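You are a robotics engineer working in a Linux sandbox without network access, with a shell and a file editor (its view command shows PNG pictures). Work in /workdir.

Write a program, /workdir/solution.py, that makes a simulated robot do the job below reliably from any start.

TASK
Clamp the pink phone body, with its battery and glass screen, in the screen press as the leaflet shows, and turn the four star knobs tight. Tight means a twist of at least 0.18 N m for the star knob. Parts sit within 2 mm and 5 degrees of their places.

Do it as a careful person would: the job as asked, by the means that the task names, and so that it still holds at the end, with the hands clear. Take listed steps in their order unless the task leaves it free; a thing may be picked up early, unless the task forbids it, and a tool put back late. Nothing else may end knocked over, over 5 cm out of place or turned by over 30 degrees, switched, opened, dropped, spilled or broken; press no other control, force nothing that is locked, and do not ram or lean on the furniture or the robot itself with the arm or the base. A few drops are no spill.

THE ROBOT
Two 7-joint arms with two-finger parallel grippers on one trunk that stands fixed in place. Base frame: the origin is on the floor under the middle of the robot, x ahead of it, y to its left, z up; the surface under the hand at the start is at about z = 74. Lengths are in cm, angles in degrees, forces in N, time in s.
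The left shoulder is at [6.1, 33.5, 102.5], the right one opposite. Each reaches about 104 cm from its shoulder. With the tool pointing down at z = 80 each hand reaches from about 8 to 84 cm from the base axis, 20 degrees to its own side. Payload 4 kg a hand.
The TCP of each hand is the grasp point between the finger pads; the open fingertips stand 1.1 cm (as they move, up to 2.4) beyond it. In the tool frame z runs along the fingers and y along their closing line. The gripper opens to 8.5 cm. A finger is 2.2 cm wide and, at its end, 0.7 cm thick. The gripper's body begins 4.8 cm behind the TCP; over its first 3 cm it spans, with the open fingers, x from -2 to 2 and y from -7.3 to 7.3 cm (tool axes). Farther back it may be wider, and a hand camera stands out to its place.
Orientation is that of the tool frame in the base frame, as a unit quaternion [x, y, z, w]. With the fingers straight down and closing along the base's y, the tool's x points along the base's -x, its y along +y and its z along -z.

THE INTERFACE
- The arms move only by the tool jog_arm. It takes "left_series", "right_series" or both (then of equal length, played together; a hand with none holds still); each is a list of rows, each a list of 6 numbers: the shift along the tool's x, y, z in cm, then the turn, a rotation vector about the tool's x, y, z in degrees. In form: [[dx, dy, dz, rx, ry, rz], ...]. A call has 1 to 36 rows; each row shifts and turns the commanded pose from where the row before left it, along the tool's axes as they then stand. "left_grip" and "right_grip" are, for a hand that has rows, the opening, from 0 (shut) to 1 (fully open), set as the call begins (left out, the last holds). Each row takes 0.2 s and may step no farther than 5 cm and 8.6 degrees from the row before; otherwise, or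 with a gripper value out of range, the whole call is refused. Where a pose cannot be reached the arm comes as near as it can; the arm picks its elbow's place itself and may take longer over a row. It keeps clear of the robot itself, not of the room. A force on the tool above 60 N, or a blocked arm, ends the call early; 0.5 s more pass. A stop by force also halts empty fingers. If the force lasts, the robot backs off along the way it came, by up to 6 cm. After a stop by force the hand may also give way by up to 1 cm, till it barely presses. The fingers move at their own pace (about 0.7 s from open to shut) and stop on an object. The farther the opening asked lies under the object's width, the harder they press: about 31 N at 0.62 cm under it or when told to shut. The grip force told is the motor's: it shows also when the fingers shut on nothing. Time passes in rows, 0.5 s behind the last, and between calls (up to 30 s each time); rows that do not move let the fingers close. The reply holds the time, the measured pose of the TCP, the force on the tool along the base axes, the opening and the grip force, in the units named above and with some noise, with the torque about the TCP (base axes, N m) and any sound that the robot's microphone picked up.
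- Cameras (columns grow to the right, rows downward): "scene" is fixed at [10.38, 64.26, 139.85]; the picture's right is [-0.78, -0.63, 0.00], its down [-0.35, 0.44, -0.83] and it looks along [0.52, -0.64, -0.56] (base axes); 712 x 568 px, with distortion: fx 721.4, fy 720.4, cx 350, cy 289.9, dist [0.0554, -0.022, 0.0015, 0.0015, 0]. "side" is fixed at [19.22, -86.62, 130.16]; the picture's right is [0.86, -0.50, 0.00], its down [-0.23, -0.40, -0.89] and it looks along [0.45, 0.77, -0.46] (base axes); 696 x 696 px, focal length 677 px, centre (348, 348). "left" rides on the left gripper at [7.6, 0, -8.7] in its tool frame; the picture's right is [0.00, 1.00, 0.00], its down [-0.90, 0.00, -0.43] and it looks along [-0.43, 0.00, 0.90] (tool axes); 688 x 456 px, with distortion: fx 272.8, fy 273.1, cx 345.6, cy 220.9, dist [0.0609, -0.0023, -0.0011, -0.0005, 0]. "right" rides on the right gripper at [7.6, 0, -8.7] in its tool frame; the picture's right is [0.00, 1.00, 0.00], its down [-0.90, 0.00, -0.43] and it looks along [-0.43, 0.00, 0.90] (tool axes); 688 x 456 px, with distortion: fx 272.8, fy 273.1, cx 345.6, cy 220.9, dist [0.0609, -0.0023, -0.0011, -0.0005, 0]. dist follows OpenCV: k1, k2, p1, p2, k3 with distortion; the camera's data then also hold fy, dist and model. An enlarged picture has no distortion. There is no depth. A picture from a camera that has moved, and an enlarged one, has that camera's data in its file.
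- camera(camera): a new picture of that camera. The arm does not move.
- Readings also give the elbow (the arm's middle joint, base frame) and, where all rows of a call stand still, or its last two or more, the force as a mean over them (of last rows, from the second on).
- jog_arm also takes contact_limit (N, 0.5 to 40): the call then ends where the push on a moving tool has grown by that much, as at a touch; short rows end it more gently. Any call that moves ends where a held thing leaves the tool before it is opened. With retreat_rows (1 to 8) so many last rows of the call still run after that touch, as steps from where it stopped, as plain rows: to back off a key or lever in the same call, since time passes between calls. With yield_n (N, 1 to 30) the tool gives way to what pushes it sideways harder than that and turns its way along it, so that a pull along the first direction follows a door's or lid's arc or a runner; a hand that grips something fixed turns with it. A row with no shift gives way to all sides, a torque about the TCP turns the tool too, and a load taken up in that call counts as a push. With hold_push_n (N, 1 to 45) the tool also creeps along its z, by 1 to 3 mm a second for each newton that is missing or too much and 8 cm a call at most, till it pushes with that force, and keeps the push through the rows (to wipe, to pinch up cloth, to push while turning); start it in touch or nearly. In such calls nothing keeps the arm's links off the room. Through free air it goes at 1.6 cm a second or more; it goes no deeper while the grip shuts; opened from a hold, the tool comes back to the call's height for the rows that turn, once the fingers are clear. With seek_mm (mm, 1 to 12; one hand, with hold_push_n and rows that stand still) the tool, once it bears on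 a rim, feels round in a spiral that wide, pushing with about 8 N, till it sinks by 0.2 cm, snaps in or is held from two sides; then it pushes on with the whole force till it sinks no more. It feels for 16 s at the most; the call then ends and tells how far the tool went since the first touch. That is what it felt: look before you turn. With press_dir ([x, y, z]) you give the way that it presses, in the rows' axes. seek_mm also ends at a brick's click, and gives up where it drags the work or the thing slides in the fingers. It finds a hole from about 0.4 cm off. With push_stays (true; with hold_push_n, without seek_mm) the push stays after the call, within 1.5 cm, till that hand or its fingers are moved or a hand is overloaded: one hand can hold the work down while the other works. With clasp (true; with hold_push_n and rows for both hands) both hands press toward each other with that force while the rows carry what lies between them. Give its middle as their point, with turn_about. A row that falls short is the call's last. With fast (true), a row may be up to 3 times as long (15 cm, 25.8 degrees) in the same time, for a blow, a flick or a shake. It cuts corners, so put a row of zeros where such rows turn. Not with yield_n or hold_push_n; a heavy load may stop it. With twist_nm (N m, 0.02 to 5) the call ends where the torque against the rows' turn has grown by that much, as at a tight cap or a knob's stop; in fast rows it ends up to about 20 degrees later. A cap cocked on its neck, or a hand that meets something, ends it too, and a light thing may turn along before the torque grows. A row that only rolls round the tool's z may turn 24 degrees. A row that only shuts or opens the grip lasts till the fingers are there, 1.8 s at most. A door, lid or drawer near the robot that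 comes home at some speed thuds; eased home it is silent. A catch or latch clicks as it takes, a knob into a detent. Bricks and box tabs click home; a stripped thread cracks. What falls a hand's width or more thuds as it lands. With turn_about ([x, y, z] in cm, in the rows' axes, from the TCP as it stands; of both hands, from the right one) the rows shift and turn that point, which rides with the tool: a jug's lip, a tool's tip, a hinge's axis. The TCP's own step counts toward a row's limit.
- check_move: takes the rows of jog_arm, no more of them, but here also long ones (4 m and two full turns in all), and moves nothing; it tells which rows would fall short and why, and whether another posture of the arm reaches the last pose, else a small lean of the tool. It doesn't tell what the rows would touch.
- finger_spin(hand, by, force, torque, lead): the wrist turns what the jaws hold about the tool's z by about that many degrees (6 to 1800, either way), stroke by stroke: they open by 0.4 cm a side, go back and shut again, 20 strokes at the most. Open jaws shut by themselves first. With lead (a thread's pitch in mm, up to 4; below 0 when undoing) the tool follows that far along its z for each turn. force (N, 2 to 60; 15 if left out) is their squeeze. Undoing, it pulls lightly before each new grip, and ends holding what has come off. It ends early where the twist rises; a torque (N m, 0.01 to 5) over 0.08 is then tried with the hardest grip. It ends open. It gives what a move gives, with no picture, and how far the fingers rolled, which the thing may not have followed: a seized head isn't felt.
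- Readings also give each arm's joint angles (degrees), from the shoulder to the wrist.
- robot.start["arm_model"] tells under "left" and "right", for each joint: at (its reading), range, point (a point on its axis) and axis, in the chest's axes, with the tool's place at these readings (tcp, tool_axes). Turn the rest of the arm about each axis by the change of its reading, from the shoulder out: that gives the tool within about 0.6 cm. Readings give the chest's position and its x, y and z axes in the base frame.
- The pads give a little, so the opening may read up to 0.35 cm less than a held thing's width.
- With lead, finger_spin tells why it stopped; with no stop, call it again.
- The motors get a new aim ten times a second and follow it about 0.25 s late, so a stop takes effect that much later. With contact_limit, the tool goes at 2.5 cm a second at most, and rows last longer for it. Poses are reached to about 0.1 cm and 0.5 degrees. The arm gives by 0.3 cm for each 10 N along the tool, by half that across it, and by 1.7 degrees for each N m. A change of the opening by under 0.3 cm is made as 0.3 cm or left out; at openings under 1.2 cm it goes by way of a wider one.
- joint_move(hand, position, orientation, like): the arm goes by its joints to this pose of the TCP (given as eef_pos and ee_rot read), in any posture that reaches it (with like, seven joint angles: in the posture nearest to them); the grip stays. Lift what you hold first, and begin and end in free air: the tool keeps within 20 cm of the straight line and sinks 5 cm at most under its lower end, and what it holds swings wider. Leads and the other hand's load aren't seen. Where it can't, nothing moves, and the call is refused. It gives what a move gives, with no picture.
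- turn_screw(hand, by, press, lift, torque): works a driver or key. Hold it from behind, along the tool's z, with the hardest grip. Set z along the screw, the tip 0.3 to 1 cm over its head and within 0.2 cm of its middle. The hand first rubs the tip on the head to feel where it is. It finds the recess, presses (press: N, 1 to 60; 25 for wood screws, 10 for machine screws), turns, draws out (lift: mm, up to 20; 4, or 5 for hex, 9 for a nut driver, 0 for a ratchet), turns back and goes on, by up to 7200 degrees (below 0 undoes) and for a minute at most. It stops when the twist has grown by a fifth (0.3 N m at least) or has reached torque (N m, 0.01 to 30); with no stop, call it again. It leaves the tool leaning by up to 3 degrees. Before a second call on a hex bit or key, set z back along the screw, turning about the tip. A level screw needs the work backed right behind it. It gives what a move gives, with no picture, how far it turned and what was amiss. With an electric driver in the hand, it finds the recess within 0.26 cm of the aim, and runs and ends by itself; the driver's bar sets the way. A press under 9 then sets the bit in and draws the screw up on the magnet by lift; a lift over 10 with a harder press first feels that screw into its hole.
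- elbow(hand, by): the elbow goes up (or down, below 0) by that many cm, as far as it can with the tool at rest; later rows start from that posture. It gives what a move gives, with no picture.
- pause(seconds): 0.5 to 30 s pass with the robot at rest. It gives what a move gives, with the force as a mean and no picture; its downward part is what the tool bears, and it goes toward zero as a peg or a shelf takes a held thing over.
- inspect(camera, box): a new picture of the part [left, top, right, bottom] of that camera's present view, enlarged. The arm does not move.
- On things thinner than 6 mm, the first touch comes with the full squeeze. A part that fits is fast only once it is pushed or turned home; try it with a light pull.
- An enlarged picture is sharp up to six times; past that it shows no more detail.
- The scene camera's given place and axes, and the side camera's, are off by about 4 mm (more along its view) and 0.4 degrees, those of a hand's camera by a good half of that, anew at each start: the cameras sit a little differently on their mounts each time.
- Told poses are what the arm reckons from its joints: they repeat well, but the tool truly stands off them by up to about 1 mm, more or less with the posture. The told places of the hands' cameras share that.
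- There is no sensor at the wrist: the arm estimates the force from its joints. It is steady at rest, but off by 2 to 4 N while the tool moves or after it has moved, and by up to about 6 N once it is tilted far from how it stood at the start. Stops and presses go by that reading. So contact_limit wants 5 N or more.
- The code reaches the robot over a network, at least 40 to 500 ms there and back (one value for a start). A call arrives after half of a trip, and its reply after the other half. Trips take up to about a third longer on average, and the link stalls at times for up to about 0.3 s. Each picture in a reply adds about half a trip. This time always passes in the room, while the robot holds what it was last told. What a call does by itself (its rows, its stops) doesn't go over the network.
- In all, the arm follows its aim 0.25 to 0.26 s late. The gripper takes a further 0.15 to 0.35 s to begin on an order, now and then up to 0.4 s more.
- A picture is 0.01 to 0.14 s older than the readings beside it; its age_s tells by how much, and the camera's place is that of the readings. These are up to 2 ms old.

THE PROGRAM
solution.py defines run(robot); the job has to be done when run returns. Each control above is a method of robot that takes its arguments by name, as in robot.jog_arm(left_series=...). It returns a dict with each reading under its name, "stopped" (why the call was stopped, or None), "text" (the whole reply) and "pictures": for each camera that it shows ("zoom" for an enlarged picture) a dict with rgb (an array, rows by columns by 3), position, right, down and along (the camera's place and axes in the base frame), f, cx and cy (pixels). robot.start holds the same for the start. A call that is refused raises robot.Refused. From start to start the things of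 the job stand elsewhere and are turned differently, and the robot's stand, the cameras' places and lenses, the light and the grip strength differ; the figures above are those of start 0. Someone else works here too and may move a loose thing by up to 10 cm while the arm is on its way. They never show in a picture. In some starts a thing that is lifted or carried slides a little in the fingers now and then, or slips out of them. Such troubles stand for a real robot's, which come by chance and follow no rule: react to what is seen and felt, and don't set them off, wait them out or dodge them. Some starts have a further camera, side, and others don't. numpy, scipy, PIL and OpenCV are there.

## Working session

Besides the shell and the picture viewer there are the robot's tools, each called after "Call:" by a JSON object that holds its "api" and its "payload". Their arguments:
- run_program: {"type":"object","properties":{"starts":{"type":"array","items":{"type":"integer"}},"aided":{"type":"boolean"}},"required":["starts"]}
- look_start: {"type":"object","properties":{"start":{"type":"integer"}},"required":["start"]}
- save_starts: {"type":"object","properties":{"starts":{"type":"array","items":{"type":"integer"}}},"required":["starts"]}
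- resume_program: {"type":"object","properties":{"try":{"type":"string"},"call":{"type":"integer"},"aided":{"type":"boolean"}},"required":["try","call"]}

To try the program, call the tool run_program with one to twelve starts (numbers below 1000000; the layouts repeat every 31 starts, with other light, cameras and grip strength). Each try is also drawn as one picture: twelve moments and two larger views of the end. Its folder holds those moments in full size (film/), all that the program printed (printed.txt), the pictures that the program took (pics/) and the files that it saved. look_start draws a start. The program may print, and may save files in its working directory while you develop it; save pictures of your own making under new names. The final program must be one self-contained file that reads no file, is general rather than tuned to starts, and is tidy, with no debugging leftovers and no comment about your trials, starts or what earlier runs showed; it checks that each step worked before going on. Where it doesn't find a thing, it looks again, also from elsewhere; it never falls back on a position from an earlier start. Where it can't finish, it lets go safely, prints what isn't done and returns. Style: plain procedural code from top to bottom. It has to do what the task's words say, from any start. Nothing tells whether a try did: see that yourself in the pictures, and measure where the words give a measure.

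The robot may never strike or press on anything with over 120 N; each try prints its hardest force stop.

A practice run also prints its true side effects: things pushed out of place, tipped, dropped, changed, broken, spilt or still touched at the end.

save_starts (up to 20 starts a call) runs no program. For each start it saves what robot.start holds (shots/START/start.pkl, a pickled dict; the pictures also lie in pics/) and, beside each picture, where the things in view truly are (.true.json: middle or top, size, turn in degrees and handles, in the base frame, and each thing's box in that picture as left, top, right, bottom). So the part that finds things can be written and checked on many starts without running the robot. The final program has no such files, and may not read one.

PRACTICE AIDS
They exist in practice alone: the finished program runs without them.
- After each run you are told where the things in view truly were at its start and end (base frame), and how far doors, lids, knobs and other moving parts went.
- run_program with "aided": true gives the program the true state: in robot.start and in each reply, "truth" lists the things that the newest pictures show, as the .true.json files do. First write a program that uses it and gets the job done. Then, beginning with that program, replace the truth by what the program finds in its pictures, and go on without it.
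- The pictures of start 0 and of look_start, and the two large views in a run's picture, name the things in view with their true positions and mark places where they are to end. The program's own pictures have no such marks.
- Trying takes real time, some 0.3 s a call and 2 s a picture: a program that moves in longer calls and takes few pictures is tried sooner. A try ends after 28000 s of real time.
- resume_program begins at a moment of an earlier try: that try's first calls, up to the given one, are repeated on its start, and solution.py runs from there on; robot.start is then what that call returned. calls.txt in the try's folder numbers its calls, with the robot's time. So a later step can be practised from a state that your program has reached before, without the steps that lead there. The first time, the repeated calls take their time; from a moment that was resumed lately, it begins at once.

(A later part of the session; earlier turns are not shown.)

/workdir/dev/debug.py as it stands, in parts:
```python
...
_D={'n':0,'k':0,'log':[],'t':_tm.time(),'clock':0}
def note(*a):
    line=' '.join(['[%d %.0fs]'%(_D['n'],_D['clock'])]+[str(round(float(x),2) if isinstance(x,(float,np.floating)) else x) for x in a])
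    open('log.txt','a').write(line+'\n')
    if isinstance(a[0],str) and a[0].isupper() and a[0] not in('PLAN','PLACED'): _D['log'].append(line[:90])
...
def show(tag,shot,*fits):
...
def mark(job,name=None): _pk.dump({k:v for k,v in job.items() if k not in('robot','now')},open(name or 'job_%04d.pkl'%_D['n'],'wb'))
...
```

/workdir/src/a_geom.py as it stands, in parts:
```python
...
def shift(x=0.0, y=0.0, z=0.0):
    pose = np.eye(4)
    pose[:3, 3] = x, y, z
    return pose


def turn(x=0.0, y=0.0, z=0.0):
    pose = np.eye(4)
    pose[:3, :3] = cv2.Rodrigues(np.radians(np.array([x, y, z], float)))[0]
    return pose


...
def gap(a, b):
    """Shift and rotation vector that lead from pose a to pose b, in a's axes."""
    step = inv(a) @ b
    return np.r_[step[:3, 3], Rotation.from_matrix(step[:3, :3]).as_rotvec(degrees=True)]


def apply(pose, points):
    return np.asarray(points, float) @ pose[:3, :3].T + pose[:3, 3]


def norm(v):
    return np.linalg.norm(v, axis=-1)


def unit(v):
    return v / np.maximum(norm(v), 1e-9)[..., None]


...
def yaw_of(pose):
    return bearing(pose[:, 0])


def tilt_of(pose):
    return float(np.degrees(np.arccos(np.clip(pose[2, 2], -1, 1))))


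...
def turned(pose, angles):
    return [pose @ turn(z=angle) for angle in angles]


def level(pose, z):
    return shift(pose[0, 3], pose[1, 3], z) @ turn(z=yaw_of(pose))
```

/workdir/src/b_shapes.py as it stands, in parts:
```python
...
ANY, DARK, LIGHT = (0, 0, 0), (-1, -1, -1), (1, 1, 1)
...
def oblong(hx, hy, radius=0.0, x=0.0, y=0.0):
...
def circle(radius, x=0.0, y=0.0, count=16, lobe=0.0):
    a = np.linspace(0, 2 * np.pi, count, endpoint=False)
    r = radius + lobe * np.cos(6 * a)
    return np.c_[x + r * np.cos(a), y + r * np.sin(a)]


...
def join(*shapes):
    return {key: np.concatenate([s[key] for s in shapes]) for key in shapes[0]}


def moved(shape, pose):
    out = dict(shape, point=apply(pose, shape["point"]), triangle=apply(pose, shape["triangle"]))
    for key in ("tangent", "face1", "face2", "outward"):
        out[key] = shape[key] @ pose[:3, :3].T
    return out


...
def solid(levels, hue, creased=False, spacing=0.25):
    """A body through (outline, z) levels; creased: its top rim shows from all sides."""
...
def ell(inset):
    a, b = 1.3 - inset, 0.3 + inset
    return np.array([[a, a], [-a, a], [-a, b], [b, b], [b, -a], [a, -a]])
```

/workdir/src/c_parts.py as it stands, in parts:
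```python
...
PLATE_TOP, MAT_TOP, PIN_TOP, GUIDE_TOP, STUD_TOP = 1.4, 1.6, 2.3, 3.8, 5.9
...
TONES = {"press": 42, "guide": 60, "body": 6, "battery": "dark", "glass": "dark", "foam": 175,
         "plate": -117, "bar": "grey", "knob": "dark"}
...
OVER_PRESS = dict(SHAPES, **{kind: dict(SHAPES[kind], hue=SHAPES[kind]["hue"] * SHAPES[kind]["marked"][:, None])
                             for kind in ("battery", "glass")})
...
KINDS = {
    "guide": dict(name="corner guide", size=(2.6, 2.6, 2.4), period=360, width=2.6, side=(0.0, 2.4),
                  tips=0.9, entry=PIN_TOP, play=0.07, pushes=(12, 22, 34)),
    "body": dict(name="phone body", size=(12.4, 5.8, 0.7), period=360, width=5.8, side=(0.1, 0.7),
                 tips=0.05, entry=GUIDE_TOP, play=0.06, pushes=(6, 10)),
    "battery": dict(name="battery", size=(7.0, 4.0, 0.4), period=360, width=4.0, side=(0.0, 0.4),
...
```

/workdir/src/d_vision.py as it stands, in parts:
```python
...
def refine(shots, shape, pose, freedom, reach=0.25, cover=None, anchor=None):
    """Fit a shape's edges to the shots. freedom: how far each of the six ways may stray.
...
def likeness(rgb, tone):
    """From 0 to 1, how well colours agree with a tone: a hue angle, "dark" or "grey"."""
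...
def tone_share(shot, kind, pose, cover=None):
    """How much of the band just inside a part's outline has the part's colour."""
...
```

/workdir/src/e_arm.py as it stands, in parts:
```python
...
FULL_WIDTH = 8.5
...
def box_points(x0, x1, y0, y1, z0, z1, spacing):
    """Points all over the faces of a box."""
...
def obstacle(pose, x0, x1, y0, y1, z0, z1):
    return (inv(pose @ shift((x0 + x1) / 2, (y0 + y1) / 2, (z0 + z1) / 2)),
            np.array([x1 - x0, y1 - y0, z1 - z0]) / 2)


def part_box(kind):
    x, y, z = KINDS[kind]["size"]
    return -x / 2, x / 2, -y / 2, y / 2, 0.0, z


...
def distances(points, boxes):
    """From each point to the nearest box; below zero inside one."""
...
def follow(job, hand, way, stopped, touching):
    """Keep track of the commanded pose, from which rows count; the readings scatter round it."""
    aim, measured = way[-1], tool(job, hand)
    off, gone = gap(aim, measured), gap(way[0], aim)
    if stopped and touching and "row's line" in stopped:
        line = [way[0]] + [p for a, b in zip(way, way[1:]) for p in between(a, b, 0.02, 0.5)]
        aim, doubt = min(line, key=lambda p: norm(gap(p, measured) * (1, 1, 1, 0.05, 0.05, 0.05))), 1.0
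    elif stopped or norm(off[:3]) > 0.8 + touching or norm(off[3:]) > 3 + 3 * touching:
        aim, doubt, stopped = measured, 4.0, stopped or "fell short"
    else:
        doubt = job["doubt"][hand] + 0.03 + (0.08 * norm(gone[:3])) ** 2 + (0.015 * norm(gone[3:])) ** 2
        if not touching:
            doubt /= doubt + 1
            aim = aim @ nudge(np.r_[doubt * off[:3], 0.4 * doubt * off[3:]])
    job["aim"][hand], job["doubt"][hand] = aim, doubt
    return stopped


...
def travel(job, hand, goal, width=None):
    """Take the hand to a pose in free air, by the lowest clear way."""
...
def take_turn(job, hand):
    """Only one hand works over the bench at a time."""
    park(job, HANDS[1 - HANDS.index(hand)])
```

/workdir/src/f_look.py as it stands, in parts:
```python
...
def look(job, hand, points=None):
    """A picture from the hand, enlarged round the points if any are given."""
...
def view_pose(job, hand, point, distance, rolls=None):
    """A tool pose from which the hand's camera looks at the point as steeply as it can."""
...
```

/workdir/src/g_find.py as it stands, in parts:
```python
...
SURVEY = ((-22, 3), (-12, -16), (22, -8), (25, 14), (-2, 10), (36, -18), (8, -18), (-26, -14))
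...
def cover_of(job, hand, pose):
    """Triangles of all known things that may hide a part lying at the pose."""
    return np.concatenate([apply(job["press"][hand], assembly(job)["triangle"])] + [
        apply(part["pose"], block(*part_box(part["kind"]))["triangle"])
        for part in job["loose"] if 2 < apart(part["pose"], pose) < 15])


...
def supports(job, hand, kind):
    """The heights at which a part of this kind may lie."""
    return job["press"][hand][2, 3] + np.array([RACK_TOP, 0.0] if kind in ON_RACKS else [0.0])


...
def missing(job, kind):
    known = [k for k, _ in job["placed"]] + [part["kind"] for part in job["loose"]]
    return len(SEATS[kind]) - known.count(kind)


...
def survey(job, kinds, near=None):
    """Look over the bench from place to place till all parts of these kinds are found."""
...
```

View /workdir/view/a.png

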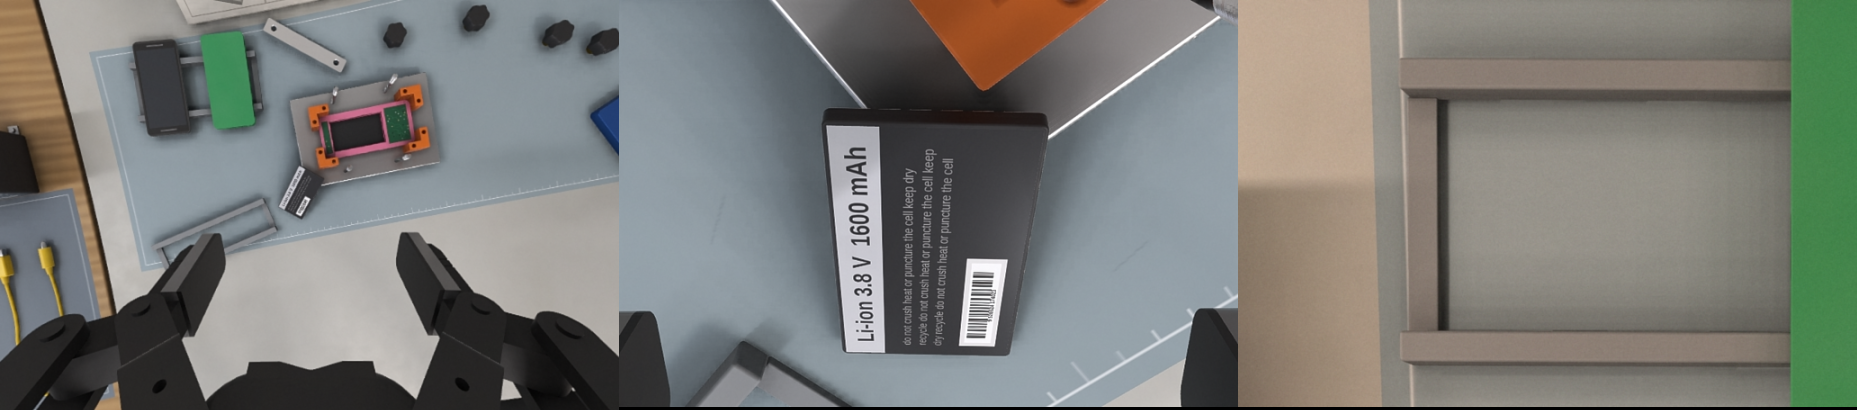

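```bash
cd /workdir && cp -r src /tmp/src_018 && python - <<'E'
import re,glob,collections,numpy as np
D=collections.defaultdict(list)
for f in glob.glob('runs/01[378]_*/log.txt'):
    L=open(f).read().split('\n')
    for a,b in zip(L,L[1:]):
        if 'PLAN' in a and 'sight' in b:
            v=b.split(']')[-1].split();D[b.split()[3]].append((float(v[0]),float(v[1])))
for k,v in D.items(): print(k,len(v),np.sort([x[0] for x in v])[:20].tolist()[:3],np.median([x[0] for x in v]),np.sort([x[1] for x in v if x[0]>.75])[:3])
E
cat > src/g_stray.py <<'E'
# ---------------------------------------------------------------- finding a part that has fallen

FACINGS = 16


@lru_cache(maxsize=None)
def wire_of(kind):
    """A part's coarse outline, round its middle."""
    x, y, z = KINDS[kind]["size"]
    prisms = {"guide": [(ell(0), 0, z)],
              "knob": [(circle(1.33, count=12), 0.9, z), (circle(0.71, count=8), 0, 0.9)]}.get(
        kind, [(oblong(x / 2, y / 2), 0, z)])
    return moved(join(*[solid([(outline, low), (outline, high)], ANY, spacing=0.5 + x / 12)
                        for outline, low, high in prisms]), shift(z=-z / 2))


def border_maps(shot, kind):
    """For each way that a border can face: how far each pixel is from a border of the part's tone."""
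    strongest = np.hypot(shot["gx"], shot["gy"]).argmax(2)[..., None]
    gx, gy = ((40 * np.take_along_axis(shot[k], strongest, 2)[..., 0]).astype(np.int16) for k in ("gx", "gy"))
    y, x = np.nonzero(cv2.Canny(gx, gy, 70, 160, L2gradient=True))
    toned = likeness(shot["rgb"], TONES[kind]) > 0.4
    maps = np.ones((FACINGS, *toned.shape), np.uint8)
    for way in (1.0, -1.0):
        outward = unit(way * np.c_[gx[y, x], gy[y, x]])
        u, v = np.clip(np.c_[x, y] - 3 * outward, 0, shot["size"] - 1).round().astype(int).T
        facing = np.floor(np.arctan2(outward[:, 1], outward[:, 0]) * FACINGS / (2 * np.pi)).astype(int)
        for k in (facing, facing + 1):
            maps[k[toned[v, u]] % FACINGS, y[toned[v, u]], x[toned[v, u]]] = 0
    return np.array([np.minimum(cv2.distanceTransform(m, cv2.DIST_L2, 3), 200) for m in maps])


def outline_scores(views, wire, turns, places, blur):
    """How well the wire's outline lies on borders in all views, for many poses at once."""
    total = 0.0
    for shot, maps in views:
        offsets = places - shot["pose"][:3, 3]
        eyes = -np.einsum("nij,ni->nj", turns, offsets)
        s1, s2 = (eyes @ wire[k].T - (wire[k] * wire["point"]).sum(1) for k in ("face1", "face2"))
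        n, m = np.nonzero(s1 * s2 < 0)
        local = (shot["pose"][:3, :3].T @ turns)[n]
        points = np.einsum("nij,nj->ni", local, wire["point"][m]) + (offsets @ shot["pose"][:3, :3])[n]
        outward = np.einsum("nij,nj->ni", local[:, :2],
                            abs(s2[n, m, None]) * wire["face1"][m] + abs(s1[n, m, None]) * wire["face2"][m])
        facing = np.round(np.arctan2(outward[:, 1], outward[:, 0]) * FACINGS / (2 * np.pi)).astype(int)
        x, y = np.clip(points[:, :2] / points[:, 2:] * shot["f"] + shot["centre"] + 0.5,
                       0, shot["size"] - 1).astype(int).T
        near = 1 / (1 + (maps[facing % FACINGS, y, x] * points[:, 2] / (shot["f"][0] * blur)) ** 2)
        total += np.bincount(n, near * wire["length"][m]) / np.bincount(n, wire["length"][m])
    return total / len(views)


def any_poses(shots, kind, point, reach, taken):
    """Likely poses, in any attitude, of a part that lies round a point of the bench; the best first."""
    dice, count = np.random.default_rng(0), 20000
    views, wire = [(shot, border_maps(shot, kind)) for shot in shots], wire_of(kind)
    slant = {"guide": (60, 60), "knob": (110, 110), "bar": (45, 15)}.get(kind, (22, 15))
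    seeds = []
    for _ in range(8):
        turns = (Rotation.from_rotvec(dice.uniform(0, (0, 0, 360), (count, 3)), degrees=True)
                 * Rotation.from_rotvec(dice.normal(0, (*slant, 0), (count, 3)), degrees=True)).as_matrix()
        places = point + np.c_[dice.uniform(-reach, reach, (count, 2)), 7 * dice.random(count) ** 1.5]
        scores = outline_scores(views, wire, turns, places, 0.6) * (distances(places, taken) > -0.2)
        best = np.argsort(-scores)[:25]
        seeds.append((turns[best], places[best]))
    turns, places = (np.concatenate(column) for column in zip(*seeds))
    arms = np.sqrt((wire["point"] ** 2).sum(1).max() - (wire["point"] ** 2).max(0))
    for blur in np.geomspace(0.6, 0.08, 36):
        steps = dice.normal(0, blur, (len(places), 24, 6)) * np.linspace(0, 1.2, 24)[:, None]
        places = (places[:, None] + steps[..., :3]).reshape(-1, 3)
        turns = np.repeat(turns, 24, 0) @ Rotation.from_rotvec((steps[..., 3:] / arms).reshape(-1, 3)).as_matrix()
        scores = outline_scores(views, wire, turns, places, blur)
        best = np.arange(0, len(places), 24) + scores.reshape(-1, 24).argmax(1)
        turns, places, scores = turns[best], places[best], scores[best]
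    found = []
    for k in np.argsort(-scores * (distances(places, taken) > -0.2)):
        pose = shift(*places[k])
        pose[:3, :3] = turns[k]
        if len(found) < 10 and all(norm(gap(pose, other) / (1, 1, 1, 20, 20, 20)) > 1 for other in found):
            found.append(pose)
    return [pose @ shift(z=-KINDS[kind]["size"][2] / 2) for pose in found]


def right_way_up(kind, pose):
    """Of a part that is alike from both sides, the pose that stands more upright."""
    over = turn(*(180 * unit(np.array([1.0, kind == "guide", 0]))))
    return pose @ shift(z=KINDS[kind]["size"][2]) @ over if kind != "knob" and pose[2, 2] < 0 else pose


def fit_fallen(job, hand, shots, kind, point):
    """Fit a part in any attitude to pictures from several places. Gives its pose if it is there."""
    cover = cover_of(job, hand, shift(*point))
    taken = [obstacle(job["press"][hand], -9.5, 9.5, -6.2, 6.2, -9, PLATE_TOP),
             obstacle(job["site"], -200, 200, -200, 200, -20, 0)]
    known = [(k, job["press"][hand] @ seat) for k, seat in job["placed"]] + [(p["kind"], p["pose"]) for p in job["loose"]]
    taken += [obstacle(pose, *(np.array(part_box(k)) + 0.2 * np.array([0, 0, 0, 0, -1, 1]))) for k, pose in known]
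    spins = {"knob": range(0, 60, 15), "body": (0, 180), "battery": (0, 180)}.get(kind, [0])
    fits = [refine(shots, OVER_PRESS[kind], start, (1, 1, 1, 10, 10, 10), 0.25, cover)
            for pose in any_poses(shots, kind, point, 11, taken) for start in turned(right_way_up(kind, pose), spins)]
    for fit in sorted(fits, key=lambda fit: -fit["share"] - fit["weakest"] / 2):
        tone = np.median([tone_share(shot, kind, fit["pose"], cover) for shot in shots])
        note("  fallen", kind, fit["pose"][:3, 3], round(tilt_of(fit["pose"])), round(yaw_of(fit["pose"])), fit["share"], fit["weakest"], fit["length"], tone) if fit["share"] > 0.45 else 0
        if fit["share"] > 0.58 and fit["weakest"] > 0.35 and tone > 0.4 and fit["length"] > 3 * sum(KINDS[kind]["size"][:2]):
            show("fallen0 " + kind, shots[0], fit); show("fallen1 " + kind, shots[1], fit); show("fallen2 " + kind, shots[-1], fit)
            return right_way_up(kind, fit["pose"])
    return None


def locate(job, kind, point):
    """Look from three sides for a part that may lie anyhow round the point, and note it if it is there."""
    hand = "left" if point[1] > 0 else "right"
    point = np.r_[point[:2], job["press"][hand][2, 3]]
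    take_turn(job, hand)
    shots = []
    for offset in ((0, 8, 2), (-7, 0, 2), (0, -8, 2)):
        pose = view_pose(job, hand, point + offset, 25)
        if pose is not None:
            travel(job, hand, pose, FULL_WIDTH)
            shots.append(look(job, hand, point + box_points(-11, 11, -11, 11, 0, 3, 99)))
    mark(dict(job, shots=[{k: v for k, v in s.items() if k not in ("gx", "gy")} for s in shots], seek=(hand, kind, point)), "loc_%04d.pkl" % _D["n"])
    pose = fit_fallen(job, hand, shots, kind, point) if len(shots) > 1 else None
    if pose is not None:
        heights = [z for z in supports(job, hand, kind) if abs(z - pose[2, 3]) < 0.3]
        flat = bool(heights) and tilt_of(pose) < (8 if kind in ("guide", "knob") else 3)
        job["loose"].append({"kind": kind, "pose": level(pose, heights[0]) if flat else pose,
                             "askew": not flat, "measured": True})


def seek(job, kind, near=None):
    """Find the parts of this kind whose places are not known: near a point first, then all over the bench."""
    if near is not None:
        locate(job, kind, near)
    survey(job, [kind], near)
    for x, y in ((0, 0),) + SURVEY:
        if missing(job, kind):
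            locate(job, kind, apply(job["press"]["left"], (x, y, 0)))


E
mv src/g_stray.py src/g_gone.py; ls src
```

```text
guide 53 [0.04, 0.85, 0.92] 0.95 [0.78 0.86 0.87]
body 11 [0.88, 0.9, 0.9] 0.93 [0.75 0.83 0.84]
battery 24 [0.52, 0.52, 0.53] 0.545 [0.68 0.69 0.69]
glass 8 [0.76, 0.76, 0.8] 0.815 [0.61 0.7  0.71]
foam 10 [0.9, 0.91, 0.91] 0.91 [0.81 0.81 0.83]
plate 8 [0.81, 0.87, 0.89] 0.895 [0.68 0.78 0.79]
bar 18 [0.12, 0.16, 0.84] 0.92 [0.68 0.69 0.71]
knob 18 [0.7, 0.77, 0.77] 0.92 [0.48 0.53 0.55]
a_geom.py
b_shapes.py
c_parts.py
d_vision.py
e_arm.py
f_look.py
g_find.py
g_gone.py
h_handle.py
i_act.py
k_knobs.py
y_begin.py
z_run.py
```

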